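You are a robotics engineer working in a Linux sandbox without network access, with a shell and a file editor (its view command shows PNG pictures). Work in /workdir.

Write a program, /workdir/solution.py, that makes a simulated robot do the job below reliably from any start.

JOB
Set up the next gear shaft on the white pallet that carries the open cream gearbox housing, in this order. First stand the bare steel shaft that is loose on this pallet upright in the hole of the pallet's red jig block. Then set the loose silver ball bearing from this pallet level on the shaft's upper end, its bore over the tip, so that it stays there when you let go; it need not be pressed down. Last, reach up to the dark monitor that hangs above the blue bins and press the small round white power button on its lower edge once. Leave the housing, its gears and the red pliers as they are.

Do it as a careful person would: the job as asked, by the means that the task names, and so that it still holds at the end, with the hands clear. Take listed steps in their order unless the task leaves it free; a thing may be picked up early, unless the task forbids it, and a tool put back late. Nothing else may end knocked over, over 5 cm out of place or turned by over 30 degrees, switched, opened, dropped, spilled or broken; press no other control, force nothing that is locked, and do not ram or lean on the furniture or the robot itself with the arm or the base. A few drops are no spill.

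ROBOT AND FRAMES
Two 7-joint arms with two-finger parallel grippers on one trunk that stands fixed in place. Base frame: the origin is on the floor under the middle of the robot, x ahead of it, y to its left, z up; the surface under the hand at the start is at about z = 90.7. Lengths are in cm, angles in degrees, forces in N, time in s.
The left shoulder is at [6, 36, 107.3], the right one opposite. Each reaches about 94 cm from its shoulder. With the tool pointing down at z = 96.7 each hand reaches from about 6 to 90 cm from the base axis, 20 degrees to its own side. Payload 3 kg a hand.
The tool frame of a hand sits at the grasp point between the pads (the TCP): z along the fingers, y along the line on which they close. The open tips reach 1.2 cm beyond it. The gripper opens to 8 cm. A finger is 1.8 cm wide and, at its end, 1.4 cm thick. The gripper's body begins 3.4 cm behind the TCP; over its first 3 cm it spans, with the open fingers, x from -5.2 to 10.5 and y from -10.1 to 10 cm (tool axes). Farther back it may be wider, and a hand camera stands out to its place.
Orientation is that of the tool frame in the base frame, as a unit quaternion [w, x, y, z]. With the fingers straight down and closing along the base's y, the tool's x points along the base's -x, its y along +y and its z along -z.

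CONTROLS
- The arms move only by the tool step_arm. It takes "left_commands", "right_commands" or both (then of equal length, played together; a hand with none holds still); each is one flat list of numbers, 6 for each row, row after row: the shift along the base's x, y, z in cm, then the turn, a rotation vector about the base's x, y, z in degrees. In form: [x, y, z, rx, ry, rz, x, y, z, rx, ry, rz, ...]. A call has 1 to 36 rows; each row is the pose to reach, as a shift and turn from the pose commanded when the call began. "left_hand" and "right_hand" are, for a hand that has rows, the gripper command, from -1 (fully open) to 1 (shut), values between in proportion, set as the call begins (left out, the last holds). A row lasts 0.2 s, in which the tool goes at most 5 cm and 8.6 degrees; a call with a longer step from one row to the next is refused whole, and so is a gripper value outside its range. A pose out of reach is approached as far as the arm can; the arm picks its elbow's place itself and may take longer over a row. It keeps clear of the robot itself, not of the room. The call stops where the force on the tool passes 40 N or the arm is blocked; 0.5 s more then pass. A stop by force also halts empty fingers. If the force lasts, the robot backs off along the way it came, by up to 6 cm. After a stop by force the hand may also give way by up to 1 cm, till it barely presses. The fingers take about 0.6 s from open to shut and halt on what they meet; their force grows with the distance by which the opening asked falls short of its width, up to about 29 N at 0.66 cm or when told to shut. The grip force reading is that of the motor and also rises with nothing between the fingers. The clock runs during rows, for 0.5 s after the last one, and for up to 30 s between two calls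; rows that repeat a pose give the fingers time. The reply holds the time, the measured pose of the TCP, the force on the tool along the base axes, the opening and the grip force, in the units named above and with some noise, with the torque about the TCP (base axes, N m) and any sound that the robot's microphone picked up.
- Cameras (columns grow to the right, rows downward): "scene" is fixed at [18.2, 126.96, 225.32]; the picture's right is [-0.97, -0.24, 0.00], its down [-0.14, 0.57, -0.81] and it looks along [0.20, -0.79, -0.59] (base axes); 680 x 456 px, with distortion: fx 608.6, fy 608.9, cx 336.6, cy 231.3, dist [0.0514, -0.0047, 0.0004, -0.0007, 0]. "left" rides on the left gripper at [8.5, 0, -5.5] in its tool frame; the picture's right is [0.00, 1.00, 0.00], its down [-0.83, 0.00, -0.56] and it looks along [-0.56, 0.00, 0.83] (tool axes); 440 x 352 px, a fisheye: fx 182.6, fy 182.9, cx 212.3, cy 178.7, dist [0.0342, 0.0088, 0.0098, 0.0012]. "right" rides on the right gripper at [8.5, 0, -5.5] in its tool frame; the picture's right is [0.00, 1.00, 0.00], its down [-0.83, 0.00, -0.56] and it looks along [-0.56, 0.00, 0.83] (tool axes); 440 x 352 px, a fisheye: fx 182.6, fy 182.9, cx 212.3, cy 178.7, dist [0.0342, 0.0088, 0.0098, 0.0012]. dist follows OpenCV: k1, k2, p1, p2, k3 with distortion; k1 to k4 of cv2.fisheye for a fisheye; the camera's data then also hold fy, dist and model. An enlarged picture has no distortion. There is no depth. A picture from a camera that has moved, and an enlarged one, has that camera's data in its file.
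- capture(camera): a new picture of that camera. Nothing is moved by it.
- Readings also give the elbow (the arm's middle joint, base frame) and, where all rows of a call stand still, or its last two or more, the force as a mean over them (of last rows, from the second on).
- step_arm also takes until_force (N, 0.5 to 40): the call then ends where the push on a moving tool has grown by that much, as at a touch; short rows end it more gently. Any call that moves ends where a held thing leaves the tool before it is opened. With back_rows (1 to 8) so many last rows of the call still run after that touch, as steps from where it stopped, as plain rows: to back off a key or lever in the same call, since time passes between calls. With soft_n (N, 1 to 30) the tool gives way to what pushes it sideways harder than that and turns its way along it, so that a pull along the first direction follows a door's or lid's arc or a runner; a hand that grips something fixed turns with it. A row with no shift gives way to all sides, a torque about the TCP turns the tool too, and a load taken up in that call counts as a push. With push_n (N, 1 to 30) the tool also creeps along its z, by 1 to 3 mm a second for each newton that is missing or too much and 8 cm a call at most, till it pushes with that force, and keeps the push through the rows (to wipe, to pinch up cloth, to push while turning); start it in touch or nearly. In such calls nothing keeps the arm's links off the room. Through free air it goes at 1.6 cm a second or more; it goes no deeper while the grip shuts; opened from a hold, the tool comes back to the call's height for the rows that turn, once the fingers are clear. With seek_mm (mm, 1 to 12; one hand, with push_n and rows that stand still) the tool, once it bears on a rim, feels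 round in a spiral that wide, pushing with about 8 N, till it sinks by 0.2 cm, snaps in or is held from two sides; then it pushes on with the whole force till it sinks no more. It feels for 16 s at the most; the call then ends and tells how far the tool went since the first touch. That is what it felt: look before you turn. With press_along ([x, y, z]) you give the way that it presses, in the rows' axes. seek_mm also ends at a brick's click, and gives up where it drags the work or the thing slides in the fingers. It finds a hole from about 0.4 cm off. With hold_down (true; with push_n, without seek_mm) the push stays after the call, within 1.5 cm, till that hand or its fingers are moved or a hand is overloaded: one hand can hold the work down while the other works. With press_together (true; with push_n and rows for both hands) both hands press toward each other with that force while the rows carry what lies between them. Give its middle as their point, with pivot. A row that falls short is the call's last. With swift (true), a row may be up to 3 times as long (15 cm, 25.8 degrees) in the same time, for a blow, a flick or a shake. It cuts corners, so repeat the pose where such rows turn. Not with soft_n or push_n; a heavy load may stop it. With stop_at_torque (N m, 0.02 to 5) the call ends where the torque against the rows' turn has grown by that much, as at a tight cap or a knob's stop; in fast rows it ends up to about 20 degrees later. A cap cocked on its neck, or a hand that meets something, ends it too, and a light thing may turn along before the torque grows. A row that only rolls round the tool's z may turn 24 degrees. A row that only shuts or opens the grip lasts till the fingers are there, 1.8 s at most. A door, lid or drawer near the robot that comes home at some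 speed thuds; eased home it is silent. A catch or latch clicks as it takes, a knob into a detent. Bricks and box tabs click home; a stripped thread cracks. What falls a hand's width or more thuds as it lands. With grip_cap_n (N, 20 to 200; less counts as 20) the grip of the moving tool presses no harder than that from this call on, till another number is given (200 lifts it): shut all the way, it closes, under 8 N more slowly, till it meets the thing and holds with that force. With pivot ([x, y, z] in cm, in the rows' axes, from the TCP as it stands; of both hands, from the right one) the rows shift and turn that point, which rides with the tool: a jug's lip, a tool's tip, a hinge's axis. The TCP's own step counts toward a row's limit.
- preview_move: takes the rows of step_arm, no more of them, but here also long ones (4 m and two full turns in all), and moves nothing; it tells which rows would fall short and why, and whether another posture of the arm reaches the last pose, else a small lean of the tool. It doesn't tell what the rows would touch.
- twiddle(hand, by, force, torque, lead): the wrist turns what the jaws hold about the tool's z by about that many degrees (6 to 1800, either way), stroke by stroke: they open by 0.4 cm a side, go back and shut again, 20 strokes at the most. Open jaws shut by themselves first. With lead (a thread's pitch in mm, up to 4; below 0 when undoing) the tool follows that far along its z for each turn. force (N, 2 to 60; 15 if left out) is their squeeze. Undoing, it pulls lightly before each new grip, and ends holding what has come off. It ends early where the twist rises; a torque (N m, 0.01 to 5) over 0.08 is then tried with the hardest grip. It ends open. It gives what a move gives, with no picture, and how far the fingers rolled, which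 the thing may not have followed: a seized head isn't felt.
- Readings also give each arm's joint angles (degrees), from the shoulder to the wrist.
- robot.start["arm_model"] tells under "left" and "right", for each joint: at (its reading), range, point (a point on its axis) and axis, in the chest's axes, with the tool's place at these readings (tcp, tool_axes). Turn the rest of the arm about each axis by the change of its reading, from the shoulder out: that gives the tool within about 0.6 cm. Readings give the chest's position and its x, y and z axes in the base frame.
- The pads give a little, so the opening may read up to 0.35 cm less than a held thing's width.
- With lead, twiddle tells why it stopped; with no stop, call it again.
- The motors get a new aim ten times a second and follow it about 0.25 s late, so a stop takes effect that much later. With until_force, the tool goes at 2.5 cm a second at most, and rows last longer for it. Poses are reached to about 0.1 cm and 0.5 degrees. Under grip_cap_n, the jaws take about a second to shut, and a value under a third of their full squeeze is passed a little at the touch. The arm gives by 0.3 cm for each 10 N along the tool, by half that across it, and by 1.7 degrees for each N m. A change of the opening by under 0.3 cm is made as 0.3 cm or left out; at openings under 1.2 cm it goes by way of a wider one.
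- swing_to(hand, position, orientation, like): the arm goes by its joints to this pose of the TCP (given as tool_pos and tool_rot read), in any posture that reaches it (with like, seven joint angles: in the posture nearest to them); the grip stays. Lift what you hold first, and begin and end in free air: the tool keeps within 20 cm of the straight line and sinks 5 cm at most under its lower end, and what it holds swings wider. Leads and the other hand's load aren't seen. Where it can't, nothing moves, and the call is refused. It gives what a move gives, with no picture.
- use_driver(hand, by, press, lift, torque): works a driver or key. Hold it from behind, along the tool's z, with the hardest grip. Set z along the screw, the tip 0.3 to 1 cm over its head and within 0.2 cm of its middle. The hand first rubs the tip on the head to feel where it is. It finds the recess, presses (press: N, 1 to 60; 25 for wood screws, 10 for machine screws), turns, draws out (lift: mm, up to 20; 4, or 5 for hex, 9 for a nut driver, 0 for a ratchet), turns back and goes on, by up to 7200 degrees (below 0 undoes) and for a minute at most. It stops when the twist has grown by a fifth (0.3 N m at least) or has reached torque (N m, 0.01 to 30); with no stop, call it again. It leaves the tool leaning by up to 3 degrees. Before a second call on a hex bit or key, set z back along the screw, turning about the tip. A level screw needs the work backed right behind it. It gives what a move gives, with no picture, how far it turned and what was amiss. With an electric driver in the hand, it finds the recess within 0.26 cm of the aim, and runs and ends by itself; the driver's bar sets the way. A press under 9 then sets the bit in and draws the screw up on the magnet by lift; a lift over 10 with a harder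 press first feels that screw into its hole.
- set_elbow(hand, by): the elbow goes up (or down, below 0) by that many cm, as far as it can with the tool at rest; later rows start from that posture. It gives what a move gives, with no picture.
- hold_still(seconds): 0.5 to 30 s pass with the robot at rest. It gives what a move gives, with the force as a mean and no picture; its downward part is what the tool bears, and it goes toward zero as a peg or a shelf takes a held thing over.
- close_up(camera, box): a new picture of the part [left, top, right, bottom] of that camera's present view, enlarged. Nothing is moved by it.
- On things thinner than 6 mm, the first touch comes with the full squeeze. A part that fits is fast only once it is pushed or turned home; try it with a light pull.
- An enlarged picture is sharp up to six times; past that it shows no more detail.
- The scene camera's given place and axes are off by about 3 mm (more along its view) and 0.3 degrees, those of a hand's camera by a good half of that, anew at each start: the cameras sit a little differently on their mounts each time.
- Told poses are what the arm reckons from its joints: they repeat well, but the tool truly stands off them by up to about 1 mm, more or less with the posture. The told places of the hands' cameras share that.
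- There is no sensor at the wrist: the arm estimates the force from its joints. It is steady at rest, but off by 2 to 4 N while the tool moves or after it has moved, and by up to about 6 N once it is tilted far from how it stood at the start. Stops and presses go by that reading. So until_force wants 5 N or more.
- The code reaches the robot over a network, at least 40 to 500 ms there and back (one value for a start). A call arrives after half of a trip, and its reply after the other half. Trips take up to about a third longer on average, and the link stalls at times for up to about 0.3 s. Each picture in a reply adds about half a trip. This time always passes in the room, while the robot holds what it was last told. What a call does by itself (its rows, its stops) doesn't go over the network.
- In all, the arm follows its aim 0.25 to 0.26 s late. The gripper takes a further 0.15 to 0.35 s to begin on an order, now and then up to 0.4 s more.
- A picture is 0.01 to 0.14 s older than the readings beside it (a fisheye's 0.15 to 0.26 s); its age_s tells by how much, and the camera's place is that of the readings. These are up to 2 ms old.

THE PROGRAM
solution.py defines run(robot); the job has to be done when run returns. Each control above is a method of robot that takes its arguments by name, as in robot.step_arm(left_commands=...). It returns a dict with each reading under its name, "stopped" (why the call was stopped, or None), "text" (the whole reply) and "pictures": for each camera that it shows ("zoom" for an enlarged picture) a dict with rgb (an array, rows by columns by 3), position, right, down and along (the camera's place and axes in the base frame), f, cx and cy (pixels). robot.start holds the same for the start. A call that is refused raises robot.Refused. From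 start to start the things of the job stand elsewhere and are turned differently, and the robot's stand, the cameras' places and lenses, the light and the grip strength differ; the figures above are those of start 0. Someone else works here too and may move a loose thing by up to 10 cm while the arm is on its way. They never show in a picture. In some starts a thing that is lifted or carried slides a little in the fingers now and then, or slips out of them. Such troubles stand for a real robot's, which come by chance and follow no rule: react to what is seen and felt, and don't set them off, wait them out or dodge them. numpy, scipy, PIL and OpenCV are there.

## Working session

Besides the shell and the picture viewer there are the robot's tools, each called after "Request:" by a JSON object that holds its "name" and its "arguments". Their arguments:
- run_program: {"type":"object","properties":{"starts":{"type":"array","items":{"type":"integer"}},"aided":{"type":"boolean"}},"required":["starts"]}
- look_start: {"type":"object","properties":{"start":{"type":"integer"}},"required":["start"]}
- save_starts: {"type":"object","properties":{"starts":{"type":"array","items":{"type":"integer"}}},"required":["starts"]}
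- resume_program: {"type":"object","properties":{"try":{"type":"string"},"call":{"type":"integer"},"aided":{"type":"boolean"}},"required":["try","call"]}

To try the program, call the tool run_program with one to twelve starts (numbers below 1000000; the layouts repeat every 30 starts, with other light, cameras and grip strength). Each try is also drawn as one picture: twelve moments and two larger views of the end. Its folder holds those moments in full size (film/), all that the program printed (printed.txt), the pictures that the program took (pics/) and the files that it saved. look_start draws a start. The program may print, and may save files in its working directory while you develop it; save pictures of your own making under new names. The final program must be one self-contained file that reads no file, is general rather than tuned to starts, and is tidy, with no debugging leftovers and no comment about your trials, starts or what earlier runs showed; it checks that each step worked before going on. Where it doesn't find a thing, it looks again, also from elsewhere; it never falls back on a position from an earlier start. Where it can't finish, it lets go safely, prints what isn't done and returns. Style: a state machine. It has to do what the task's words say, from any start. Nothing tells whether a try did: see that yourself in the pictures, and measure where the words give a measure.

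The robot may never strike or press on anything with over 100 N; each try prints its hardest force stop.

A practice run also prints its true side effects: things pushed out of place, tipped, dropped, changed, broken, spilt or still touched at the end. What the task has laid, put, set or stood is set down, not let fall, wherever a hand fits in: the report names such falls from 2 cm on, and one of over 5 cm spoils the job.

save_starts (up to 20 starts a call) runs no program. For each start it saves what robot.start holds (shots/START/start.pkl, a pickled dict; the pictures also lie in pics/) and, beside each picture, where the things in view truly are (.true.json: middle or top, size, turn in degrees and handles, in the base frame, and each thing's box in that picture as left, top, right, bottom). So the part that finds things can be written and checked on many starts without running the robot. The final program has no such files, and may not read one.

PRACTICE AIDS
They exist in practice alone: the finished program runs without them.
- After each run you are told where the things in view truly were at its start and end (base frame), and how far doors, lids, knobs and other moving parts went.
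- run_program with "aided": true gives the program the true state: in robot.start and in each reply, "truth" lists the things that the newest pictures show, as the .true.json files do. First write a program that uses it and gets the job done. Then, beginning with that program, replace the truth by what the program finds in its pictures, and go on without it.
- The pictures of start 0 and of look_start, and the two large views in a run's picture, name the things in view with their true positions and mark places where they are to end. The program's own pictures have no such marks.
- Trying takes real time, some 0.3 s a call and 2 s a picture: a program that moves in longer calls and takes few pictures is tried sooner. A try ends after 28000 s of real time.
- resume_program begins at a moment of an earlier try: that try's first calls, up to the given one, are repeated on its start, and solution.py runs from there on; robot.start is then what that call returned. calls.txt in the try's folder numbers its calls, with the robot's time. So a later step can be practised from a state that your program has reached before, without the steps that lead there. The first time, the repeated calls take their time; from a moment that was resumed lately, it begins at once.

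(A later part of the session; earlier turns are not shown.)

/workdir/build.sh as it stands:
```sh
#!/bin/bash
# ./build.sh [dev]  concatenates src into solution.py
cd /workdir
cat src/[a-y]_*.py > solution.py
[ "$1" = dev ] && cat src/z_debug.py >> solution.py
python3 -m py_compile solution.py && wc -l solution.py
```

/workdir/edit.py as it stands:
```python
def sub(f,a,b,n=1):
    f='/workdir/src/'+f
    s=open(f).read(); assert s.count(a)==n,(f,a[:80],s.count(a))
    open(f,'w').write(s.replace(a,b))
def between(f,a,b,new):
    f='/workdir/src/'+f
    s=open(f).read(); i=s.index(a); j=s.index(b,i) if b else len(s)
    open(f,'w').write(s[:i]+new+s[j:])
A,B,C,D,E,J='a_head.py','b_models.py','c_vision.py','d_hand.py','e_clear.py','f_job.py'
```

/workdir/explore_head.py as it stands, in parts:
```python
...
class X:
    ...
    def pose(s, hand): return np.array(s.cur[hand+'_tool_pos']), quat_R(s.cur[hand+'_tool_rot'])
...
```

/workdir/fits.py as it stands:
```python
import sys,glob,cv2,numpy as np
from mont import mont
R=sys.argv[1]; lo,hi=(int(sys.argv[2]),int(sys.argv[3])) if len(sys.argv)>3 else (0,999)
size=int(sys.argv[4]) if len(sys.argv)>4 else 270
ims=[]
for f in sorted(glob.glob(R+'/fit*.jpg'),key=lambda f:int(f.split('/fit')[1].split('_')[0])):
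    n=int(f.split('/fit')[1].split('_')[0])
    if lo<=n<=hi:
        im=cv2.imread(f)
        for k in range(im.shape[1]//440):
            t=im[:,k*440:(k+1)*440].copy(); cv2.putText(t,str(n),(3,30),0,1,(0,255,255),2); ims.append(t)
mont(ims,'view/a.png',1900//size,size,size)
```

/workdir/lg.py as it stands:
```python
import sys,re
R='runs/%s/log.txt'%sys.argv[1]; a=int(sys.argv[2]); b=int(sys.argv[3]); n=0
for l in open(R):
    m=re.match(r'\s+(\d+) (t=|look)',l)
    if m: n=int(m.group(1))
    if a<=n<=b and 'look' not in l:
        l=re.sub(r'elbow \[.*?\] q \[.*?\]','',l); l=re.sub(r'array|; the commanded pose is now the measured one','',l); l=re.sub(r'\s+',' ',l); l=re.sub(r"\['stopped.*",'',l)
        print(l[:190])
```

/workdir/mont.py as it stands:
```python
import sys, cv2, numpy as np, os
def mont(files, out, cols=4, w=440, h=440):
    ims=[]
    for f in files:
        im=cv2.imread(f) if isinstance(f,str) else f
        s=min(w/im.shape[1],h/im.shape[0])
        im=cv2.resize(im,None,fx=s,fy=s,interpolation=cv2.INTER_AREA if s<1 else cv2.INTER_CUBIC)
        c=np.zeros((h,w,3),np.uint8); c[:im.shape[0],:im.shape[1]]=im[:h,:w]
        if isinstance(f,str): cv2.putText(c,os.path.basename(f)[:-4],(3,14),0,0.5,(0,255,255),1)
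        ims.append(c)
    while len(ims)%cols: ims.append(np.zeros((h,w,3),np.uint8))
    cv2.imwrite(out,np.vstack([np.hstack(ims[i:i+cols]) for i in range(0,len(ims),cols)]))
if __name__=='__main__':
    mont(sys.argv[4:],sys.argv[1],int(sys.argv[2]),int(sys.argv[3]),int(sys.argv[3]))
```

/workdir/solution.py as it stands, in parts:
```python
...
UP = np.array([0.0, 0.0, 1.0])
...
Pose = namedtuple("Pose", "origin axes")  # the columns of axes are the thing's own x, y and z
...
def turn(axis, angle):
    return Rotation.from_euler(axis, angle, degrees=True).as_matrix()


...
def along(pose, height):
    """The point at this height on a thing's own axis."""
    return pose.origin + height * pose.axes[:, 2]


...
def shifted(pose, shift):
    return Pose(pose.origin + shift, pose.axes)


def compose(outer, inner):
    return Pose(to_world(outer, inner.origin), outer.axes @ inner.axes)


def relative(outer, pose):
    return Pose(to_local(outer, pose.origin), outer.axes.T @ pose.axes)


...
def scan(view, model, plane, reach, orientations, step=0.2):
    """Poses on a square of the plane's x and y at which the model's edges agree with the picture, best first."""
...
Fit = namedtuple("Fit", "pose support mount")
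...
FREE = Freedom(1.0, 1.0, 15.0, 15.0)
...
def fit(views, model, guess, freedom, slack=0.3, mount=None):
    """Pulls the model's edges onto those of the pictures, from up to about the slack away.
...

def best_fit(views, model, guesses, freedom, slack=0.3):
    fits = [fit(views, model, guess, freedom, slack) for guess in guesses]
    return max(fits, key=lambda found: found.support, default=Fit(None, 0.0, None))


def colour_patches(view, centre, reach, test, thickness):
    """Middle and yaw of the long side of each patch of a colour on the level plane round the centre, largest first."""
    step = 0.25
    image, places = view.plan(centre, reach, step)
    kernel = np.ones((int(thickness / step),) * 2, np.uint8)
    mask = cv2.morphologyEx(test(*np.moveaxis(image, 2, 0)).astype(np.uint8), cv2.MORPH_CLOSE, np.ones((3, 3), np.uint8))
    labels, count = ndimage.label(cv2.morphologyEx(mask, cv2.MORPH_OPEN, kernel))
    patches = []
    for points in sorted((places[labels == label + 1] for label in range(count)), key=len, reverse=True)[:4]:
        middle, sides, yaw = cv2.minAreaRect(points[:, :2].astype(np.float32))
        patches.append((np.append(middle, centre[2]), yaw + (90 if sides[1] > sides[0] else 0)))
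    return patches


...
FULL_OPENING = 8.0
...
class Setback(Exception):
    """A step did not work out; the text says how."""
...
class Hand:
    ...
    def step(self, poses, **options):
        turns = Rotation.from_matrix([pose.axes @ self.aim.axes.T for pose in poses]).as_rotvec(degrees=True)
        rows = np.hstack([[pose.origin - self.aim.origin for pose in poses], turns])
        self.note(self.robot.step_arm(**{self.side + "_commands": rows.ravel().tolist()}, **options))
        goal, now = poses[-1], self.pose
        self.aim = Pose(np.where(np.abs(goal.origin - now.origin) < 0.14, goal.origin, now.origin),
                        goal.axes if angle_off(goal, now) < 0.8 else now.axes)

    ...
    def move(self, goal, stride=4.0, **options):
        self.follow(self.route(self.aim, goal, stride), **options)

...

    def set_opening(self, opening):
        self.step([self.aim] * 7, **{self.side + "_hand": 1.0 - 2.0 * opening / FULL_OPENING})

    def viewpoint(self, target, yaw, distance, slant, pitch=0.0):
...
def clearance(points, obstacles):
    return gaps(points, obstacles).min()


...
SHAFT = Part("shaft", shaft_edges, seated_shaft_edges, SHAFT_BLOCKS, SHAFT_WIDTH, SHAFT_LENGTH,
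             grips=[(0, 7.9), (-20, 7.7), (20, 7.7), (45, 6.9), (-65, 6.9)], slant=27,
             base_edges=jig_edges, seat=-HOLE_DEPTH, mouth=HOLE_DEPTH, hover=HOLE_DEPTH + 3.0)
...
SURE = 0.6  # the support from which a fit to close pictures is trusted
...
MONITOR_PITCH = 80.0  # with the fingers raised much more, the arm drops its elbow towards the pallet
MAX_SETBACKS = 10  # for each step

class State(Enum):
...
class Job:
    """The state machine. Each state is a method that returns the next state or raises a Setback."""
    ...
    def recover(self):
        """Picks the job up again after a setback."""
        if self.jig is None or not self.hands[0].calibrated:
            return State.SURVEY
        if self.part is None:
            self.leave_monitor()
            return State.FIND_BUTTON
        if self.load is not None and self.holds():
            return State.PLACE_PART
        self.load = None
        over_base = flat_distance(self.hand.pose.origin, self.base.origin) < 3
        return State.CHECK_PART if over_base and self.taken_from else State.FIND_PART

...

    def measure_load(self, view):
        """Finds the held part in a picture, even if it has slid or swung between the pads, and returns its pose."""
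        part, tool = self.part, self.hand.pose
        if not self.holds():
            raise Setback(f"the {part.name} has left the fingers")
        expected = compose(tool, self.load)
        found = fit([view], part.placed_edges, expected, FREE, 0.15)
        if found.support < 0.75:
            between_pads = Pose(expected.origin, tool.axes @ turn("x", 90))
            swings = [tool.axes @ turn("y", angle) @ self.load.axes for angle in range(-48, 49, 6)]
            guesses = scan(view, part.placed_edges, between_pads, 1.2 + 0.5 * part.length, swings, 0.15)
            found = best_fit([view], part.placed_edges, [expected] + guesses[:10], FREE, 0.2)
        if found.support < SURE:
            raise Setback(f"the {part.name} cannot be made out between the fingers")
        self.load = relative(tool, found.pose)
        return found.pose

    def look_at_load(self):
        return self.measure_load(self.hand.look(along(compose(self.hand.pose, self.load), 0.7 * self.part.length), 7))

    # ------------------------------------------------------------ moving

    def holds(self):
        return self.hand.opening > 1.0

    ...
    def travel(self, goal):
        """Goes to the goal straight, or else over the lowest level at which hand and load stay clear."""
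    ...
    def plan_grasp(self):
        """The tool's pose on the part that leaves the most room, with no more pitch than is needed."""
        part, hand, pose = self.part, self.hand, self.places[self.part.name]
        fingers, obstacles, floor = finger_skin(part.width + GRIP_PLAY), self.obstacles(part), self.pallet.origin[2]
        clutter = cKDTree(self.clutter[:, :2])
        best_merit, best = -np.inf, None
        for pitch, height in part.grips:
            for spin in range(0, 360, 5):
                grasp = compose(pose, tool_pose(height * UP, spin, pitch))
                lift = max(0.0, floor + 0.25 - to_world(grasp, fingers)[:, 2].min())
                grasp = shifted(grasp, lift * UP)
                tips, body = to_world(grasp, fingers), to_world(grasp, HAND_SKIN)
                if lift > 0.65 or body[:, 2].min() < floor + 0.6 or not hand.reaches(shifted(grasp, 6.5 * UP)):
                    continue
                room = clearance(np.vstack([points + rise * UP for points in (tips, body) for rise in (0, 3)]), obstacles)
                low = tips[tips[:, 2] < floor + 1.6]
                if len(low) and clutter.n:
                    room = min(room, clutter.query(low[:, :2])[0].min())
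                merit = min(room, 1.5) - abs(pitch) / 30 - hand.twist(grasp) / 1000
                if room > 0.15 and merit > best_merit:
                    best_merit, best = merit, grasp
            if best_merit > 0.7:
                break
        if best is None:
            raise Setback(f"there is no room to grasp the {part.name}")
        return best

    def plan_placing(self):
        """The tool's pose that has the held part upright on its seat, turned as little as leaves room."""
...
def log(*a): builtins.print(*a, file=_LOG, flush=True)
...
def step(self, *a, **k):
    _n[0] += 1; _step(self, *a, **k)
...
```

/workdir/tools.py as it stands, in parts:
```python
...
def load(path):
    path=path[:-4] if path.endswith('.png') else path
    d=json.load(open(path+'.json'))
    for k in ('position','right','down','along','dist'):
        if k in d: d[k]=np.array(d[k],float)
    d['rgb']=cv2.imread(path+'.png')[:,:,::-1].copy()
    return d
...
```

View /workdir/runs/022_start39/film.png

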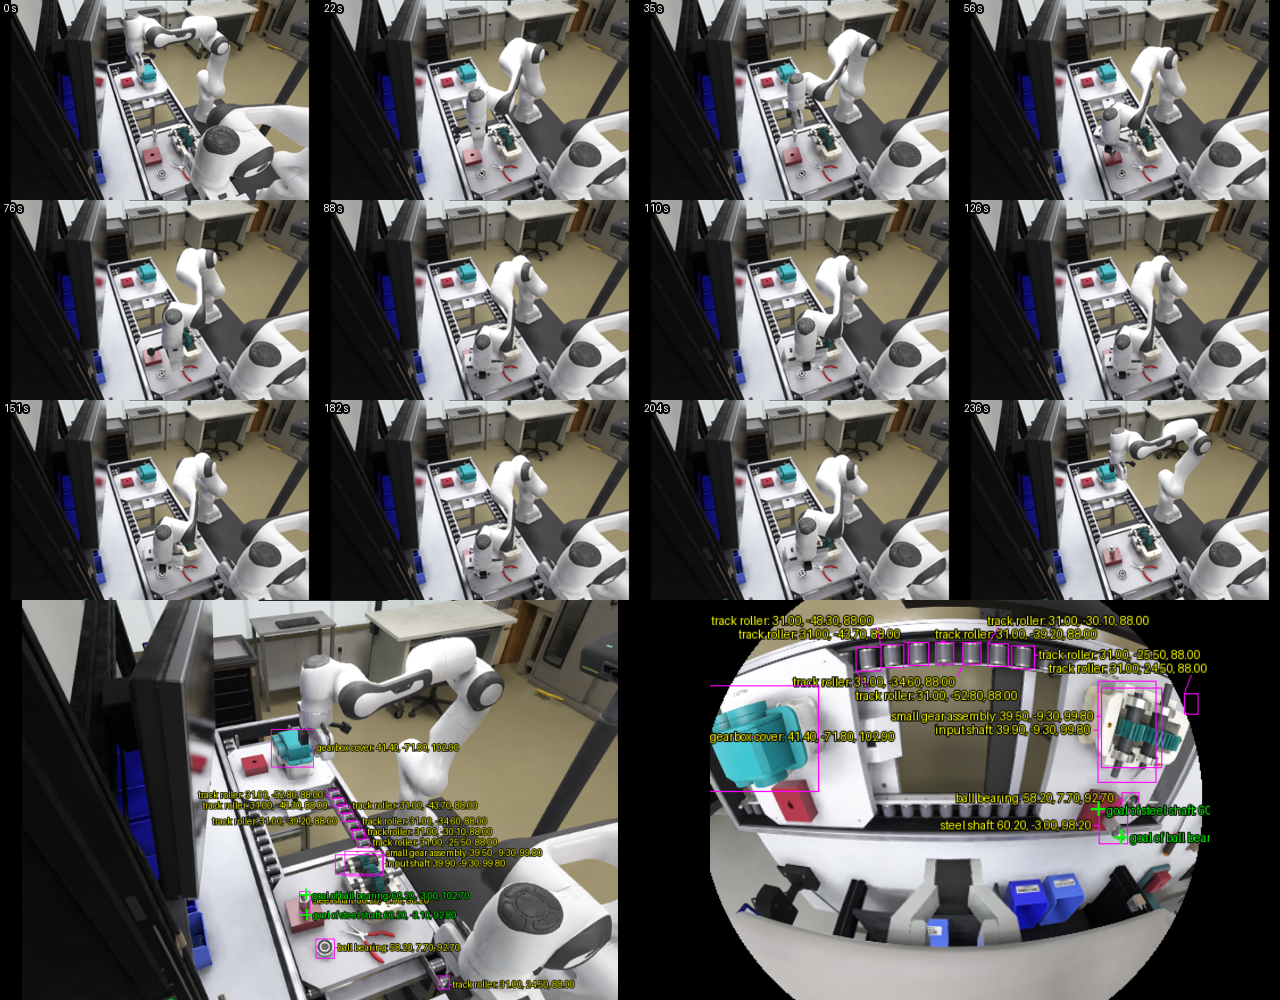

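```bash
cd /workdir && python3 lg.py 022_start39 18 44 | cut -c1-170 | grep -v "fit\|>" ; for r in runs/021_start* runs/022_start* runs/012_start*; do echo "== $r $(grep -c 'left the tool' $r/log.txt) $(grep '< measure_load' $r/log.txt | sed -E 's/.*load \(array\(\[([^]]*)\]\).*/\1/' | awk -F, '{printf "%.2f ", $3}')"; done
```

```text
STATE pick_part shaft 
 < plan_grasp [ 54.99 -13.58 99.8 ] yaw 49 tilt 0 load None 0.1s 
 19 t=35.0 r [ 53.83 -13.52 111.09] yaw -8 tilt 0.0 open 4.5 F [-1.2, 1.1, -0.6] 
 20 t=37.7 r [ 54.95 -13.54 106.36] yaw 49 tilt 0.3 open 4.5 F [-0.4, -0.3, -1.1] 
 22 t=42.8 r [ 54.96 -13.56 99.8 ] yaw 49 tilt 0.3 open 4.5 F [-1.5, 1.2, 0.7] 
 24 t=45.4 r [ 54.97 -13.56 99.81] yaw 49 tilt 0.3 open 2.87 F [-1.3, 1.1, 1.0] 
 25 t=47.3 r [ 54.97 -13.6 104.34] yaw 49 tilt 0.3 open 2.87 F [-0.3, 0.6, -3.5] 
STATE place_part shaft 
 TRUTH steel shaft [55.0, -13.6, 101.9] 0 
 < measure_load [ 54.89 -13.68 96.46] yaw 209 tilt 179 load (([0.09, 0.03, 7.88]), ([-0. , 0.01, -1. ])) 0.0s 
 27 t=49.7 r [ 60.42 -3.12 106.51] yaw 49 tilt 0.3 open 2.87 F [-1.1, 0.5, -3.3] 
 TRUTH steel shaft [60.4, -3.1, 104.1] 0 
 < measure_load [60.34 -3.13 98.66] yaw -0 tilt 180 load (([0.1 , 0.05, 7.85]), ([-0. , 0.01, -1. ])) 0.0s 
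 29 t=52.0 r [ 60.27 -3.02 104. ] yaw 49 tilt 0.5 open 2.87 F [-1.4, 0.2, -2.5] 
 30 t=55.9 r [ 60.22 -3.05 100.64] yaw 49 tilt 0.4 open 2.87 F [-1.6, 1.1, -2.3] stopped in row 17 (right hand): the force on the tool changed by as much as was asked; th
 TRUTH steel shaft [60.2, -3.1, 98.2] 0 
 < measure_load [60.15 -3.1 92.84] yaw 86 tilt 180 load (([ 0.09, -0.03, 7.8 ]), ([ 0.01, 0.01, -1. ])) 0.0s 
 32 t=58.4 r [ 60.22 -3.05 100.64] yaw 49 tilt 0.4 open 4.48 F [-1.8, 1.0, 0.3] 
 33 t=60.8 r [ 60.25 -3.05 107.1 ] yaw 49 tilt 0.4 open 4.48 F [-0.6, 0.4, -0.9] 
STATE check_part shaft 
 34 t=62.2 r [ 58.83 -4.45 110.63] yaw 49 tilt 0.2 open 4.48 F [-1.4, 0.9, 0.6] 
 TRUTH steel shaft [60.2, -3.0, 98.2] 0 
 36 t=65.9 r [ 61.56 -4.29 110.53] yaw 139 tilt 0.2 open 4.48 F [-1.2, 0.7, 0.1] 
STATE find_part bearing 
 38 t=69.0 r [ 53.84 1.51 115.73] yaw 82 tilt 0.2 open 4.48 F [-0.9, -0.2, 0.0] 
 40 t=71.9 r [ 59.07 11.54 108.5 ] yaw 82 tilt 0.2 open 4.48 F [0.2, 0.7, -0.9] 
 42 t=75.7 r [ 54.62 8.23 108.5 ] yaw 172 tilt 0.2 open 4.48 F [-1.1, 1.7, -0.2] 
STATE pick_part bearing 
 < plan_grasp [58.4 7.59 93.38] yaw 70 tilt 0 load None 0.2s 
 44 t=78.6 r [ 54.62 8.23 108.49] yaw 172 tilt 0.2 open 6.26 F [-1.1, 1.7, -0.2] 
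== runs/021_start30 0 7.88 7.85 1.58 1.55 
== runs/021_start31 0 7.99 7.96 1.41 1.41 
== runs/021_start32 0 7.83 7.87 1.55 1.53 1.49 
== runs/021_start33 0 7.88 7.89 1.42 1.43 
== runs/021_start34 0 7.85 7.87 1.46 1.49 
== runs/021_start37 4 8.21 8.19 1.41 1.40 
== runs/021_start39 0 7.89 7.88 1.67 1.65 
== runs/021_start45 2 11.40 11.62 11.62 
== runs/021_start46 0 7.85 7.83 1.41 1.43 
== runs/021_start47 2 7.85 7.82 1.52 1.97 
== runs/021_start48 0 7.86 7.88 1.38 1.38 
== runs/021_start51 0 7.86 7.90 1.42 1.44 
== runs/022_start15 0 7.86 7.81 7.82 1.44 1.43 1.42 
== runs/022_start16 0 7.85 7.80 7.84 -2.22 1.39 1.36 1.38 1.41 
== runs/022_start17 0 7.87 7.85 7.86 1.47 1.44 1.46 
== runs/022_start18 0 7.81 7.87 7.82 1.49 1.46 1.48 
== runs/022_start37 0 7.94 7.94 7.99 1.46 1.91 1.93 
== runs/022_start39 10 7.88 7.85 7.80 6.00 1.49 -2.30 1.44 6.09 6.14 
== runs/022_start45 0 7.87 7.85 8.04 1.43 1.34 1.38 
== runs/022_start48 0 7.83 7.83 7.85 1.48 1.45 1.43 
== runs/012_start10 0 7.88 7.90 1.52 1.51 
== runs/012_start11 0 7.89 7.89 1.36 1.37 
== runs/012_start12 0 7.85 7.86 1.43 1.44 1.42 
== runs/012_start13 0 7.92 7.91 1.43 1.41 
== runs/012_start14 0 7.90 7.89 1.49 1.46 
== runs/012_start5 0 7.86 7.88 1.42 1.43 
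== runs/012_start6 0 7.88 7.88 1.51 1.47 
== runs/012_start8 0 7.89 7.86 1.45 1.46 
```

```bash
cd /workdir && cat runs/022_start39/calls.txt | sed -n 45,56p | cut -c1-260; ls runs/022_start39 | head -20; ls runs/022_start39/pics | head
```

```text
45 82.6 s step_arm
46 82.7 s close_up
47 87.7 s step_arm
48 87.8 s close_up
49 90.3 s step_arm
50 91.9 s step_arm
51 92.0 s close_up
52 98.1 s step_arm
53 98.2 s close_up
54 99.4 s step_arm
55 99.5 s close_up
56 103.1 s step_arm
calls.txt
film
film.png
fit01_housing.jpg
fit02_pallet.jpg
fit03_jig.jpg
fit04_jig.jpg
fit05_jig.jpg
fit06_shaft.jpg
fit07_shaft.jpg
fit08_shaft.jpg
fit09_<l.jpg
fit10_<l.jpg
fit11_seated_shaft.jpg
fit12_seated_shaft.jpg
fit13_jig.jpg
fit14_seated_shaft.jpg
fit15_seated_shaft.jpg
fit16_seated_shaft.jpg
fit17_filled_jig.jpg
000_left.json
000_left.png
000_right.json
000_right.png
000_scene.json
000_scene.png
005_zoom.json
005_zoom.png
007_zoom.json
007_zoom.png
```

```bash
cd /workdir; python3 lg.py 022_start16 46 62 | cut -c1-200; python3 fits.py runs/022_start16 23 26 420
```

```text
 47 t=104.5 l [ 57.45 -5.08 109.03] yaw -80 tilt 24.8 open 8.0 F [-1.2, -1.0, -0.7] 
 49 t=109.7 l [ 57.47 -2.43 111.37] yaw -170 tilt 0.3 open 8.0 F [0.3, -0.4, -1.4] 
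 fit19 filled_jig_edges 4 (([60.09, -1.77, 95.82]), 'lean 0.1') support 0.93 [0.94, 0.86, 0.99, 0.95] (([ 0.06, 0.01, -0.11]), ([-0.02, 0. , 0.09])) 
 51 t=112.2 l [ 59.54 9.04 108.62] yaw -170 tilt 0.3 open 8.0 F [-0.4, -1.3, -0.9] 
 53 t=116.7 l [ 64.07 5.82 108.53] yaw -80 tilt 0.1 open 8.0 F [0.5, -0.1, -0.6] 
 fit20 bearing_edges 2 (([63.3 , 9.83, 92.05]), 'lean 0.1') support 0.78 [0.79, 0.76] 
 fit21 bearing_edges 2 (([63.3 , 9.81, 92.04]), 'lean 1.0') support 0.78 [0.79, 0.76] 
STATE pick_part bearing 
 > plan_grasp bearing 
 < plan_grasp [63.3 9.84 93.58] yaw 15 tilt 0 load None 0.7s 
 55 t=120.8 l [ 64.07 5.81 108.54] yaw -80 tilt 0.1 open 6.3 F [0.3, -0.1, -0.5] 
 56 t=124.9 l [ 63.32 9.83 100.04] yaw 15 tilt 0.4 open 6.3 F [-0.1, -1.4, -1.8] 
 fit22 <lambda> 1 (([63.25, 9.86, 92.18]), 'lean 0.4') support 0.89 
 58 t=130.8 l [63.36 9.85 93.58] yaw 15 tilt 0.4 open 6.3 F [1.0, -0.2, 1.3] 
 fit23 <lambda> 1 (([63.26, 9.9 , 92.17]), 'lean 0.4') support 0.84 
 60 t=134.1 l [63.36 9.85 93.58] yaw 15 tilt 0.4 open 4.63 F [1.1, -0.3, 1.3] 
 61 t=136.3 l [63.28 9.81 98.07] yaw 15 tilt 0.4 open 4.63 F [-1.8, -3.2, -2.3] 
STATE place_part bearing 
 TRUTH ball bearing [63.2, 9.8, 97.2] 0 
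 > measure_load bearing 
 fit24 bearing_edges 1 (([63.23, 9.84, 96.63]), 'lean 0.4') support 0.74 
 fit25 bearing_edges 1 (([ 61.83, 9.51, 100.29]), 'lean 15.6') support 0.74 
 < measure_load [ 61.83 9.51 100.29] yaw 32 tilt 164 load (([ 1.49, 0.08, -2.22]), ([-0.26, -0. , -0.96])) 1.0s 
```

View /workdir/view/a.png

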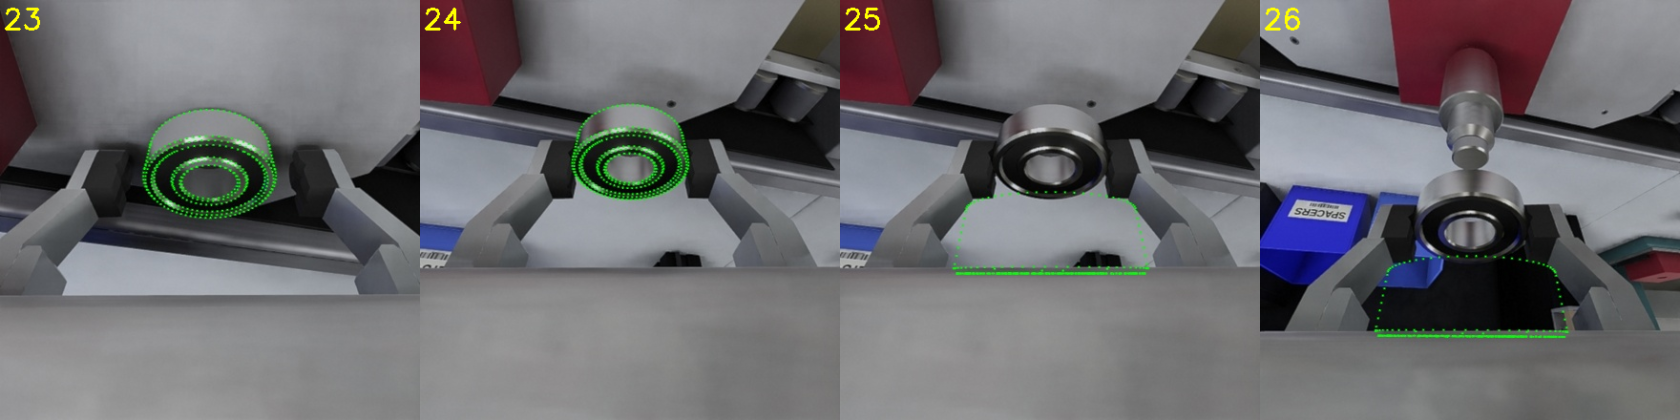

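```bash
cd /workdir && cat > /tmp/e.py <<'EOF'
exec(open('/workdir/edit.py').read())
between(J,'    def measure_load(self, view):','    def look_at_load(self):','''    def measure_load(self, view):
        """Finds the held part in a picture, even if it has slid or swung between the pads, and returns its pose."""
        part, tool = self.part, self.hand.pose
        if not self.holds():
            raise Setback(f"the {part.name} has left the fingers")

        def is_gripped(pose):
            return clearance([along(tool, 0.3)], [(pose, part.blocks)]) < 1.2

        expected = compose(tool, self.load)
        fits = [fit([view], part.placed_edges, expected, FREE, 0.15)]
        if fits[0].support < 0.72:
            between_pads = Pose(expected.origin, tool.axes @ turn("x", 90))
            swings = [tool.axes @ turn("y", angle) @ self.load.axes for angle in range(-48, 49, 6)]
            guesses = scan(view, part.placed_edges, between_pads, 1.2 + 0.5 * part.length, swings, 0.15)
            fits += [fit([view], part.placed_edges, guess, FREE, 0.2) for guess in itertools.islice(filter(is_gripped, guesses), 10)]
        found = best(found for found in fits if is_gripped(found.pose))
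        if found.support < SURE:
            raise Setback(f"the {part.name} cannot be made out between the fingers")
        self.load = relative(tool, found.pose)
        return found.pose

''')
between(C,'def best_fit(','def colour_patches','''def best(fits):
    return max(fits, key=lambda found: found.support, default=Fit(None, 0.0, None))


def best_fit(views, model, guesses, freedom, slack=0.3):
    return best(fit(views, model, guess, freedom, slack) for guess in guesses)


''')
sub(J,'''        best_merit, best = -np.inf, None''','''        best_merit, best_grasp = -np.inf, None''')
sub(J,'''best_merit, best = merit, grasp''','''best_merit, best_grasp = merit, grasp''')
sub(J,'''        if best is None:
            raise Setback(f"there is no room to grasp the {part.name}")
        return best
''','''        if best_grasp is None:
            raise Setback(f"there is no room to grasp the {part.name}")
        return best_grasp
''')
sub(J,'''        if self.load is not None and self.holds():
            return State.PLACE_PART
''','''        self.hand.settle()
        if self.holds():
            return State.PLACE_PART
''')
sub(J,'''        if self.load is not None and self.holds():
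            spot''','''        self.hand.settle()
        if self.holds():
            spot''')
sub(J,'return self.hand.opening > 1.0','return self.load is not None and self.hand.opening > 1.0')
sub(J,'MAX_SETBACKS = 10','MAX_SETBACKS = 24')
sub(D,'''    def set_opening(self, opening):
        self.step([self.aim] * 7, **{self.side + "_hand": 1.0 - 2.0 * opening / FULL_OPENING})
''','''    def settle(self, **options):
        """Gives the fingers time to come to rest."""
        self.step([self.aim] * 7, **options)

    def set_opening(self, opening):
        self.settle(**{self.side + "_hand": 1.0 - 2.0 * opening / FULL_OPENING})
''')
EOF
python3 /tmp/e.py
cat > drop_tail.py <<'EOF'


# ---- dev only: lets each part fall once on its way, to practise the recovery
_rng = np.random.default_rng()
_line_up = Job.line_up
_dropped = set()
def line_up(self):
    part, hand = self.part, self.hand
    if part.name not in _dropped and part.name in DROP:
        _dropped.add(part.name)
        goal = shifted(self.plan_placing(), part.hover * UP)
        share = _rng.uniform(0.0, 1.0)
        spot = Pose(hand.aim.origin + share * (goal.origin - hand.aim.origin) + [*_rng.uniform(-1.5, 1.5, 2), 0], hand.aim.axes)
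        spot.origin[2] = goal.origin[2]
        if part is SHAFT:
            spot = Pose(spot.origin, spot.axes @ turn("y", _rng.choice([-1, 1]) * _rng.uniform(8, 20)))
        self.travel(spot)
        log('DROP', part.name, share, spot.origin)
        hand.set_opening(part.width + 1.0)
        hand.move(shifted(hand.aim, 5 * UP))
        hand.set_opening(0.0)
        raise Setback("dropped on purpose")
    _line_up(self)
Job.line_up = line_up
EOF
./build.sh dev && cat drop_tail.py >> solution.py && echo 'DROP = ("shaft",)' >> solution.py && python3 -m py_compile solution.py
```

```text
1229 solution.py
```

Request:
{"name": "run_program", "arguments": {"starts": [20,21,22,23], "aided": true}}

```text
start 20: the program ran to its end; ended at 933 s after 305 calls; force stops 0; side effects: shaft on the floor; picture: runs/023_start20/film.png
truly, at the start (base frame, cm): steel shaft middle [55.1, -10.6, 97.4], turned 93.0 degrees; near jig's hole top [52.2, 3.9, 92.8], turned 180.0 degrees; ball bearing middle [57.7, 12.7, 92.7], turned 4.0 degrees; mouth of the shaft's upper journal top [55.1, -10.6, 101.9], turned 93.0 degrees; oil bottle middle [78.2, -22.2, 126.3], turned -180.0 degrees; parts bin middle [89.4, -36.0, 129.4], turned -180.0 degrees; nut middle [84.8, -12.5, 124.7], turned 142.0 degrees; nut middle [84.8, -10.3, 124.7], turned 119.0 degrees; nut middle [87.0, -12.7, 124.7], turned 50.0 degrees; parts bin middle [86.9, -11.5, 129.4], turned 180.0 degrees; nut middle [84.5, -8.2, 124.7], turned 96.0 degrees; parts bin middle [89.4, -39.0, 108.9], turned -180.0 degrees; nut middle [87.1, -10.3, 124.7], turned 27.0 degrees; nut middle [89.9, -12.7, 124.7], turned -42.0 degrees; thumb screw middle [56.5, 64.3, 100.8], turned 180.0 degrees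; cross screwdriver middle [67.0, 48.0, 93.5], turned -172.0 degrees
truly, at the end (base frame, cm): steel shaft middle [47.2, 23.3, 1.5], turned -179.0 degrees; near jig's hole top [52.2, 3.9, 92.8], turned 180.0 degrees; ball bearing middle [57.7, 12.7, 92.7], turned 4.0 degrees; mouth of the shaft's upper journal top [47.3, 18.8, 1.5], turned -179.0 degrees; gearbox cover middle [36.4, -66.8, 102.9], turned -180.0 degrees; thumb screw middle [56.5, 64.3, 100.8], turned 180.0 degrees; pliers handle middle [41.9, 17.0, 92.6], turned to 30.0 degrees (shut 0.0, open 38.0); track roller middle [58.6, -38.7, 88.0], turned to 0.0 degrees (shut 0.0, open 360.0); track roller middle [58.6, -34.2, 88.0], turned to 0.0 degrees (shut 0.0, open 360.0); track roller middle [58.6, -43.3, 88.0], turned to 0.0 degrees (shut 0.0, open 360.0); track roller middle [58.6, -29.6, 88.0], turned to 0.0 degrees (shut 0.0, open 360.0); track roller middle [58.6, 29.5, 88.0], turned to 0.0 degrees (shut 0.0, open 360.0); track roller middle [58.6, -47.8, 88.0], turned to 0.0 degrees (shut 0.0, open 360.0); track roller middle [26.0, -38.7, 88.0], turned to 0.0 degrees (shut 0.0, open 360.0); circlip pliers middle [40.7, 12.7, 92.6], turned -34.0 degrees; oil bottle middle [78.2, -22.2, 126.3], turned -180.0 degrees
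truly, parts that move: track roller turns from 0 (shut) to 360 (open) degrees: 0 at the start, 0 to 0 on the way, 0 at the end; track roller turns from 0 (shut) to 360 (open) degrees: 0 at the start, 0 to 0 on the way, 0 at the end; track roller turns from 0 (shut) to 360 (open) degrees: 0 at the start, 0 to 0 on the way, 0 at the end; track roller turns from 0 (shut) to 360 (open) degrees: 0 at the start, 0 to 0 on the way, 0 at the end; track roller turns from 0 (shut) to 360 (open) degrees: 0 at the start, 0 to 0 on the way, 0 at the end; track roller turns from 0 (shut) to 360 (open) degrees: 0 at the start, 0 to 0 on the way, 0 at the end; track roller turns from 0 (shut) to 360 (open) degrees: 0 at the start, 0 to 0 on the way, 0 at the end; track roller turns from 0 (shut) to 360 (open) degrees: 0 at the start, 0 to 0 on the way, 0 at the end
Setback: dropped on purpose.
Setback: the shaft is not on its seat.
Setback: the shaft is not in sight.
Setback: the shaft is not in sight.
Setback: the shaft is not in sight.
Setback: the shaft is not in sight.
Setback: the right hand fell short: out of reach.
Setback: the right hand fell short: out of reach.
Setback: the right hand fell short: out of reach.
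Setback: the right hand fell short: out of reach.
Setback: the right hand fell short: out of reach.
Setback: the right hand fell short: out of reach.
Setback: the right hand fell short: out of reach.
Setback: the right hand fell short: out of reach.
Setback: the right hand fell short: out of reach.
Setback: the right hand fell short: out of reach.
Setback: the right hand fell short: out of reach.
Setback: the right hand fell short: out of reach.
Setback: the right hand fell short: out of reach.
Setback: the right hand fell short: out of reach.
Setback: the right hand fell short: out of reach.
Setback: the right hand fell short: out of reach.
Setback: the right hand fell short: out of reach.
Setback: the right hand fell short: out of reach.
Setback: the right hand fell short: out of reach.
Not done: stand the shaft in the jig
Not done: set the bearing on the shaft
Not done: press the monitor's power button

start 21: the program ran to its end; ended at 216 s after 116 calls; force stops 0; side effects: none; picture: runs/023_start21/film.png
truly, at the start (base frame, cm): steel shaft middle [66.1, -9.3, 97.4], turned 114.0 degrees; near jig's hole top [62.2, 3.9, 92.8], turned 180.0 degrees; ball bearing middle [67.3, 14.4, 92.7], turned -45.0 degrees; mouth of the shaft's upper journal top [66.1, -9.3, 101.9], turned 114.0 degrees; oil bottle cap middle [88.2, -22.2, 130.2], turned -180.0 degrees; oil bottle middle [88.2, -22.2, 126.3], turned -180.0 degrees; 4 mm hex driver bit middle [89.4, 24.7, 108.2], turned -180.0 degrees; 5 mm hex driver bit middle [89.4, 23.1, 108.2], turned -180.0 degrees; thumb screw middle [66.5, 64.3, 100.8], turned 180.0 degrees; pliers handle middle [51.9, 17.0, 92.6], turned to 30.0 degrees (shut 0.0, open 38.0); gearbox cover middle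 [46.4, -66.8, 102.9], turned -180.0 degrees; parts bin middle [99.4, -36.0, 129.4], turned -180.0 degrees; track roller middle [68.6, -34.2, 88.0], turned to 0.0 degrees (shut 0.0, open 360.0); track roller middle [68.6, -38.7, 88.0], turned to 0.0 degrees (shut 0.0, open 360.0); cross screwdriver middle [77.0, 48.0, 93.5], turned -172.0 degrees; track roller middle [68.6, -29.6, 88.0], turned to 0.0 degrees (shut 0.0, open 360.0)
truly, at the end (base frame, cm): steel shaft middle [68.1, -6.7, 93.4], turned -37.0 degrees; near jig's hole top [62.2, 4.0, 92.8], turned -179.0 degrees; ball bearing middle [67.3, 14.4, 92.7], turned -45.0 degrees; mouth of the shaft's upper journal top [65.4, -10.3, 93.4], turned -37.0 degrees; track roller middle [36.0, -38.7, 88.0], turned to 0.0 degrees (shut 0.0, open 360.0); gearbox cover middle [46.4, -66.8, 102.9], turned -180.0 degrees; track roller middle [36.0, -34.2, 88.0], turned to 0.0 degrees (shut 0.0, open 360.0); track roller middle [36.0, -43.3, 88.0], turned to 0.0 degrees (shut 0.0, open 360.0); track roller middle [36.0, -29.6, 88.0], turned to 0.0 degrees (shut 0.0, open 360.0); track roller middle [36.0, 29.5, 88.0], turned to 0.0 degrees (shut 0.0, open 360.0); track roller middle [36.0, -47.8, 88.0], turned to 0.0 degrees (shut 0.0, open 360.0); pliers handle middle [51.9, 17.0, 92.6], turned to 30.0 degrees (shut 0.0, open 38.0); track roller middle [36.0, -25.1, 88.0], turned to 0.0 degrees (shut 0.0, open 360.0); track roller middle [36.0, 25.0, 88.0], turned to 0.0 degrees (shut 0.0, open 360.0); track roller middle [36.0, -52.4, 88.0], turned to -0.0 degrees (shut 0.0, open 360.0); circlip pliers middle [50.7, 12.7, 92.6], turned -33.0 degrees
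truly, parts that move: pliers handle turns from 0 (shut) to 38 (open) degrees: 30 at the start, 30 to 30 on the way, 30 at the end; track roller turns from 0 (shut) to 360 (open) degrees: 0 at the start, 0 to 0 on the way, 0 at the end; track roller turns from 0 (shut) to 360 (open) degrees: 0 at the start, 0 to 0 on the way, 0 at the end; track roller turns from 0 (shut) to 360 (open) degrees: 0 at the start, 0 to 0 on the way, 0 at the end; track roller turns from 0 (shut) to 360 (open) degrees: 0 at the start, 0 to 0 on the way, 0 at the end; track roller turns from 0 (shut) to 360 (open) degrees: 0 at the start, 0 to 0 on the way, 0 at the end; track roller turns from 0 (shut) to 360 (open) degrees: 0 at the start, 0 to 0 on the way, 0 at the end; track roller turns from 0 (shut) to 360 (open) degrees: 0 at the start, 0 to 0 on the way, 0 at the end
Setback: dropped on purpose.
Setback: there is no clear way.
Setback: there is no clear way.
Setback: there is no clear way.
Setback: there is no clear way.
Setback: there is no clear way.
Setback: there is no clear way.
Setback: there is no clear way.
Setback: there is no clear way.
Setback: there is no clear way.
Setback: there is no clear way.
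Setback: there is no clear way.
Setback: there is no clear way.
Setback: there is no clear way.
Setback: there is no clear way.
Setback: there is no clear way.
Setback: there is no clear way.
Setback: there is no clear way.
Setback: there is no clear way.
Setback: there is no clear way.
Setback: there is no clear way.
Setback: there is no clear way.
Setback: there is no clear way.
Setback: there is no clear way.
Setback: there is no clear way.
Not done: stand the shaft in the jig
Not done: set the bearing on the shaft
Not done: press the monitor's power button

start 22: the program ran to its end; ended at 4006 s after 1242 calls; force stops 0; side effects: shaft on the floor; picture: runs/023_start22/film.png
truly, at the start (base frame, cm): steel shaft middle [53.1, -11.3, 97.4], turned -140.0 degrees; near jig's hole top [58.8, 0.9, 92.8], turned 3.0 degrees; ball bearing middle [57.7, 14.0, 92.7], turned -69.0 degrees; mouth of the shaft's upper journal top [53.1, -11.3, 101.9], turned -140.0 degrees; oil bottle cap middle [83.2, -22.2, 130.2], turned -180.0 degrees; oil bottle middle [83.2, -22.2, 126.3], turned -180.0 degrees; 5 mm hex driver bit middle [84.4, 23.1, 108.2], turned -180.0 degrees; parts bin middle [94.4, -36.0, 129.4], turned -180.0 degrees; thumb screw middle [61.5, 64.3, 100.8], turned 180.0 degrees; cross screwdriver middle [72.0, 48.0, 93.5], turned -172.0 degrees; parts bin middle [91.9, -11.5, 129.4], turned 180.0 degrees; track roller middle [63.6, -34.2, 88.0], turned to 0.0 degrees (shut 0.0, open 360.0); track roller middle [63.6, -38.7, 88.0], turned to 0.0 degrees (shut 0.0, open 360.0); track roller middle [63.6, -29.6, 88.0], turned to 0.0 degrees (shut 0.0, open 360.0); track roller middle [63.6, 29.5, 88.0], turned to 0.0 degrees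 (shut 0.0, open 360.0); track roller middle [63.6, -43.3, 88.0], turned to 0.0 degrees (shut 0.0, open 360.0)
truly, at the end (base frame, cm): steel shaft middle [32.0, -1.8, 1.5], turned 29.0 degrees; near jig's hole top [58.8, 1.0, 92.8], turned 3.0 degrees; ball bearing middle [57.7, 14.1, 92.7], turned -69.0 degrees; mouth of the shaft's upper journal top [34.2, -5.7, 1.5], turned 29.0 degrees; gearbox cover middle [41.4, -66.8, 102.9], turned -180.0 degrees; pliers handle middle [46.9, 17.1, 92.6], turned to 30.0 degrees (shut 0.0, open 38.0); track roller middle [31.0, -38.7, 88.0], turned to 0.0 degrees (shut 0.0, open 360.0); track roller middle [31.0, -34.2, 88.0], turned to 0.0 degrees (shut 0.0, open 360.0); track roller middle [31.0, -43.3, 88.0], turned to 0.0 degrees (shut 0.0, open 360.0); track roller middle [31.0, -29.6, 88.0], turned to 0.0 degrees (shut 0.0, open 360.0); track roller middle [31.0, 29.5, 88.0], turned to 0.0 degrees (shut 0.0, open 360.0); track roller middle [31.0, -47.8, 88.0], turned to 0.0 degrees (shut 0.0, open 360.0); thumb screw middle [61.5, 64.3, 100.8], turned 180.0 degrees; circlip pliers middle [45.7, 12.8, 92.6], turned -33.0 degrees; track roller middle [31.0, -25.1, 88.0], turned to 0.0 degrees (shut 0.0, open 360.0); track roller middle [31.0, 25.0, 88.0], turned to 0.0 degrees (shut 0.0, open 360.0)
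truly, parts that move: track roller turns from 0 (shut) to 360 (open) degrees: 0 at the start, 0 to 0 on the way, 0 at the end; track roller turns from 0 (shut) to 360 (open) degrees: 0 at the start, 0 to 0 on the way, 0 at the end; track roller turns from 0 (shut) to 360 (open) degrees: 0 at the start, 0 to 0 on the way, 0 at the end; track roller turns from 0 (shut) to 360 (open) degrees: 0 at the start, 0 to 0 on the way, 0 at the end; track roller turns from 0 (shut) to 360 (open) degrees: 0 at the start, 0 to 0 on the way, 0 at the end; track roller turns from 0 (shut) to 360 (open) degrees: 0 at the start, 0 to 0 on the way, 0 at the end; track roller turns from 0 (shut) to 360 (open) degrees: 0 at the start, 0 to 0 on the way, 0 at the end; track roller turns from 0 (shut) to 360 (open) degrees: 0 at the start, 0 to 0 on the way, 0 at the end
Setback: dropped on purpose.
Setback: the shaft is not in sight.
Setback: the shaft is not in sight.
Setback: the shaft is not in sight.
Setback: the shaft is not in sight.
Setback: the shaft is not in sight.
Setback: the shaft is not in sight.
Setback: the shaft is not in sight.
Setback: the shaft is not in sight.
Setback: the shaft is not in sight.
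Setback: the shaft is not in sight.
Setback: the shaft is not in sight.
Setback: the shaft is not in sight.
Setback: the shaft is not in sight.
Setback: the shaft is not in sight.
Setback: the shaft is not in sight.
Setback: the shaft is not in sight.
Setback: the shaft is not in sight.
Setback: the shaft is not in sight.
Setback: the shaft is not in sight.
Setback: the shaft is not in sight.
Setback: the shaft is not in sight.
Setback: the shaft is not in sight.
Setback: the shaft is not in sight.
Setback: the shaft is not in sight.
Not done: stand the shaft in the jig
Not done: set the bearing on the shaft
Not done: press the monitor's power button

start 23: the program ran to its end; ended at 291 s after 139 calls; force stops 0; side effects: none; picture: runs/023_start23/film.png
truly, at the start (base frame, cm): steel shaft middle [52.5, -16.0, 97.4], turned -81.0 degrees; near jig's hole top [59.7, -4.1, 92.8], turned 79.0 degrees; ball bearing middle [62.3, 12.2, 92.7], turned -98.0 degrees; mouth of the shaft's upper journal top [52.5, -16.0, 101.9], turned -81.0 degrees; monitor power button middle [77.0, -2.7, 146.6], slid to -0.0 (shut 0.0, open 0.2); oil bottle middle [83.2, -27.2, 126.3], turned -180.0 degrees; thumb screw middle [61.5, 59.3, 100.8], turned 180.0 degrees; parts bin middle [94.4, -41.0, 129.4], turned -180.0 degrees; 4 mm hex driver bit middle [84.4, 19.7, 108.2], turned -180.0 degrees; 5 mm hex driver bit middle [84.4, 18.1, 108.2], turned -180.0 degrees; parts bin middle [91.9, -16.5, 129.4], turned 180.0 degrees; cross screwdriver middle [72.0, 43.0, 93.5], turned -172.0 degrees; track roller middle [63.6, -34.6, 88.0], turned to 0.0 degrees (shut 0.0, open 360.0); track roller middle [63.6, -39.2, 88.0], turned to 0.0 degrees (shut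 0.0, open 360.0); track roller middle [63.6, -30.1, 88.0], turned to 0.0 degrees (shut 0.0, open 360.0); gearbox cover middle [61.5, 69.1, 102.9], turned 180.0 degrees
truly, at the end (base frame, cm): steel shaft middle [59.7, -4.1, 98.2], turned -6.0 degrees; near jig's hole top [59.7, -4.0, 92.8], turned 79.0 degrees; ball bearing middle [59.7, -4.1, 103.4], turned -94.0 degrees; mouth of the shaft's upper journal top [59.7, -4.1, 102.7], turned -6.0 degrees; monitor power button middle [77.0, -2.7, 146.6], slid to -0.0 (shut 0.0, open 0.2); thumb screw middle [61.5, 59.3, 100.8], turned 180.0 degrees; track roller middle [31.0, -39.2, 88.0], turned to 0.0 degrees (shut 0.0, open 360.0); track roller middle [31.0, -34.6, 88.0], turned to 0.0 degrees (shut 0.0, open 360.0); input shaft middle [39.4, -9.4, 99.8], turned to -0.0 degrees (shut 0.0, open 360.0); small gear assembly middle [39.0, -9.4, 99.8], turned 178.0 degrees; track roller middle [31.0, -43.7, 88.0], turned to 0.0 degrees (shut 0.0, open 360.0); track roller middle [31.0, -30.1, 88.0], turned to 0.0 degrees (shut 0.0, open 360.0); track roller middle [31.0, -48.3, 88.0], turned to 0.0 degrees (shut 0.0, open 360.0); track roller middle [31.0, -25.5, 88.0], turned to 0.0 degrees (shut 0.0, open 360.0); track roller middle [31.0, 24.5, 88.0], turned to 0.0 degrees (shut 0.0, open 360.0); gearbox cover middle [41.4, -71.8, 102.9], turned -180.0 degrees
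truly, parts that move: monitor power button slides from 0 (shut) to 2 (open) mm: -0 at the start, -0 to -0 on the way, -0 at the end; track roller turns from 0 (shut) to 360 (open) degrees: 0 at the start, 0 to 0 on the way, 0 at the end; track roller turns from 0 (shut) to 360 (open) degrees: 0 at the start, 0 to 0 on the way, 0 at the end; track roller turns from 0 (shut) to 360 (open) degrees: 0 at the start, 0 to 0 on the way, 0 at the end; track roller turns from 0 (shut) to 360 (open) degrees: 0 at the start, 0 to 0 on the way, 0 at the end; track roller turns from 0 (shut) to 360 (open) degrees: 0 at the start, 0 to 0 on the way, 0 at the end; input shaft turns from 0 (shut) to 360 (open) degrees: -0 at the start, -0 to -0 on the way, -0 at the end; track roller turns from 0 (shut) to 360 (open) degrees: 0 at the start, 0 to 0 on the way, 0 at the end
Setback: the right hand fell short: stopped in row 6 (right hand): the held thing left the tool; the commanded pose is now the measured one.
Setback: dropped on purpose.
Setback: the bearing is no longer where it was seen.
```

```bash
cd /workdir; for r in 021_start37 021_start45 021_start47 023_start23; do echo == $r; grep -B3 -A7 "left the tool" runs/$r/log.txt | grep -v "fit\|STATE\|PRINT\| > \|look" | sed -E 's/elbow.*q \[[^]]*\]//; s/array//g; s/ +/ /g' | cut -c1-175 | head -16; done
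```

```text
== 021_start37
 25 t=52.5 r [ 54.57 -0.78 100.07] yaw 205 tilt 0.2 open 2.88 F [-0.5, -0.1, -2.2] 
 26 t=54.1 r [ 54.51 -0.8 106.73] yaw 205 tilt 0.2 open 0.0 F [-1.1, -0.4, -1.6] stopped in row 6 (right hand): the held thing left the tool; the commanded pose is now the mea
 27 t=55.8 r [ 65.37 0.1 111.29] yaw 196 tilt 0.2 open 0.0 F [-2.7, 0.2, -1.7] 
 TRUTH steel shaft [54.2, -0.2, 97.4] 0
 29 t=59.8 r [ 64.74 -0.93 111.28] yaw 107 tilt 0.3 open 0.0 F [-1.0, 0.3, -3.0] 
--
 43 t=88.2 r [54.22 -0.19 99.98] yaw 200 tilt 0.4 open 2.85 F [-2.4, 0.7, -1.0] 
 44 t=89.7 r [ 54.18 -0.25 105.81] yaw 200 tilt 0.5 open 0.0 F [-2.9, -0.5, -2.0] stopped in row 5 (right hand): the held thing left the tool; the commanded pose is now the me
 45 t=91.5 r [ 65.35 0.15 111.26] yaw 197 tilt 0.4 open 0.0 F [-0.8, 0.4, -0.8] 
 47 t=95.5 r [ 64.78 -0.92 111.3 ] yaw 107 tilt 0.0 open 0.0 F [-1.8, 0.4, -3.9] 
== 021_start45
 24 t=45.9 r [ 52.1 -13.61 99.96] yaw 25 tilt 0.3 open 2.88 F [-1.8, 1.2, 0.8] 
 25 t=47.2 r [ 52.07 -13.68 105.09] yaw 25 tilt 0.2 open 1.33 F [-0.9, 0.8, -3.8] stopped in row 4 (right hand): the held thing left the tool; the commanded pose is now the me
 26 t=49.3 r [ 57.1 -5.98 106.59] yaw 25 tilt 0.2 open 1.33 F [-1.4, -0.9, -3.1] 
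 TRUTH steel shaft [57.0, -6.1, 100.6] 0
 TRUTH near jig's hole [58.7, -1.6, 92.8] None
== 021_start47
 58 t=126.0 l [65.26 12.85 93.56] yaw -115 tilt 1.0 open 4.61 F [-2.1, -0.1, 2.0] 
 59 t=128.3 l [ 65.24 12.89 103.77] yaw -115 tilt 1.0 open 0.0 F [-1.6, 0.7, 0.4] stopped in row 8 (left hand): the held thing left the tool; the commanded pose is now the mea
 60 t=130.6 l [ 63.37 -4.08 113.12] yaw -115 tilt 0.1 open 0.0 F [-0.8, -0.4, 2.4] 
 TRUTH ball bearing [64.1, 13.3, 92.7] 0
 62 t=134.9 l [ 68.17 -0.14 113.16] yaw -25 tilt 0.3 open 0.0 F [-2.6, -0.1, 0.5] 
== 023_start23
 24 t=49.2 r [ 52.47 -15.96 100.02] yaw 86 tilt 0.2 open 2.88 F [-1.0, 0.0, 2.9] 
 25 t=50.9 r [ 52.46 -16.01 104.35] yaw 86 tilt 0.3 open 1.34 F [-2.2, 0.8, -4.2] stopped in row 6 (right hand): the held thing left the tool; the commanded pose is now the me
 26 t=53.0 r [ 52.47 -16.02 104.35] yaw 86 tilt 0.2 open 1.34 F [-1.7, 0.4, -3.8] 
 TRUTH steel shaft [52.4, -16.1, 98.3] 1
```

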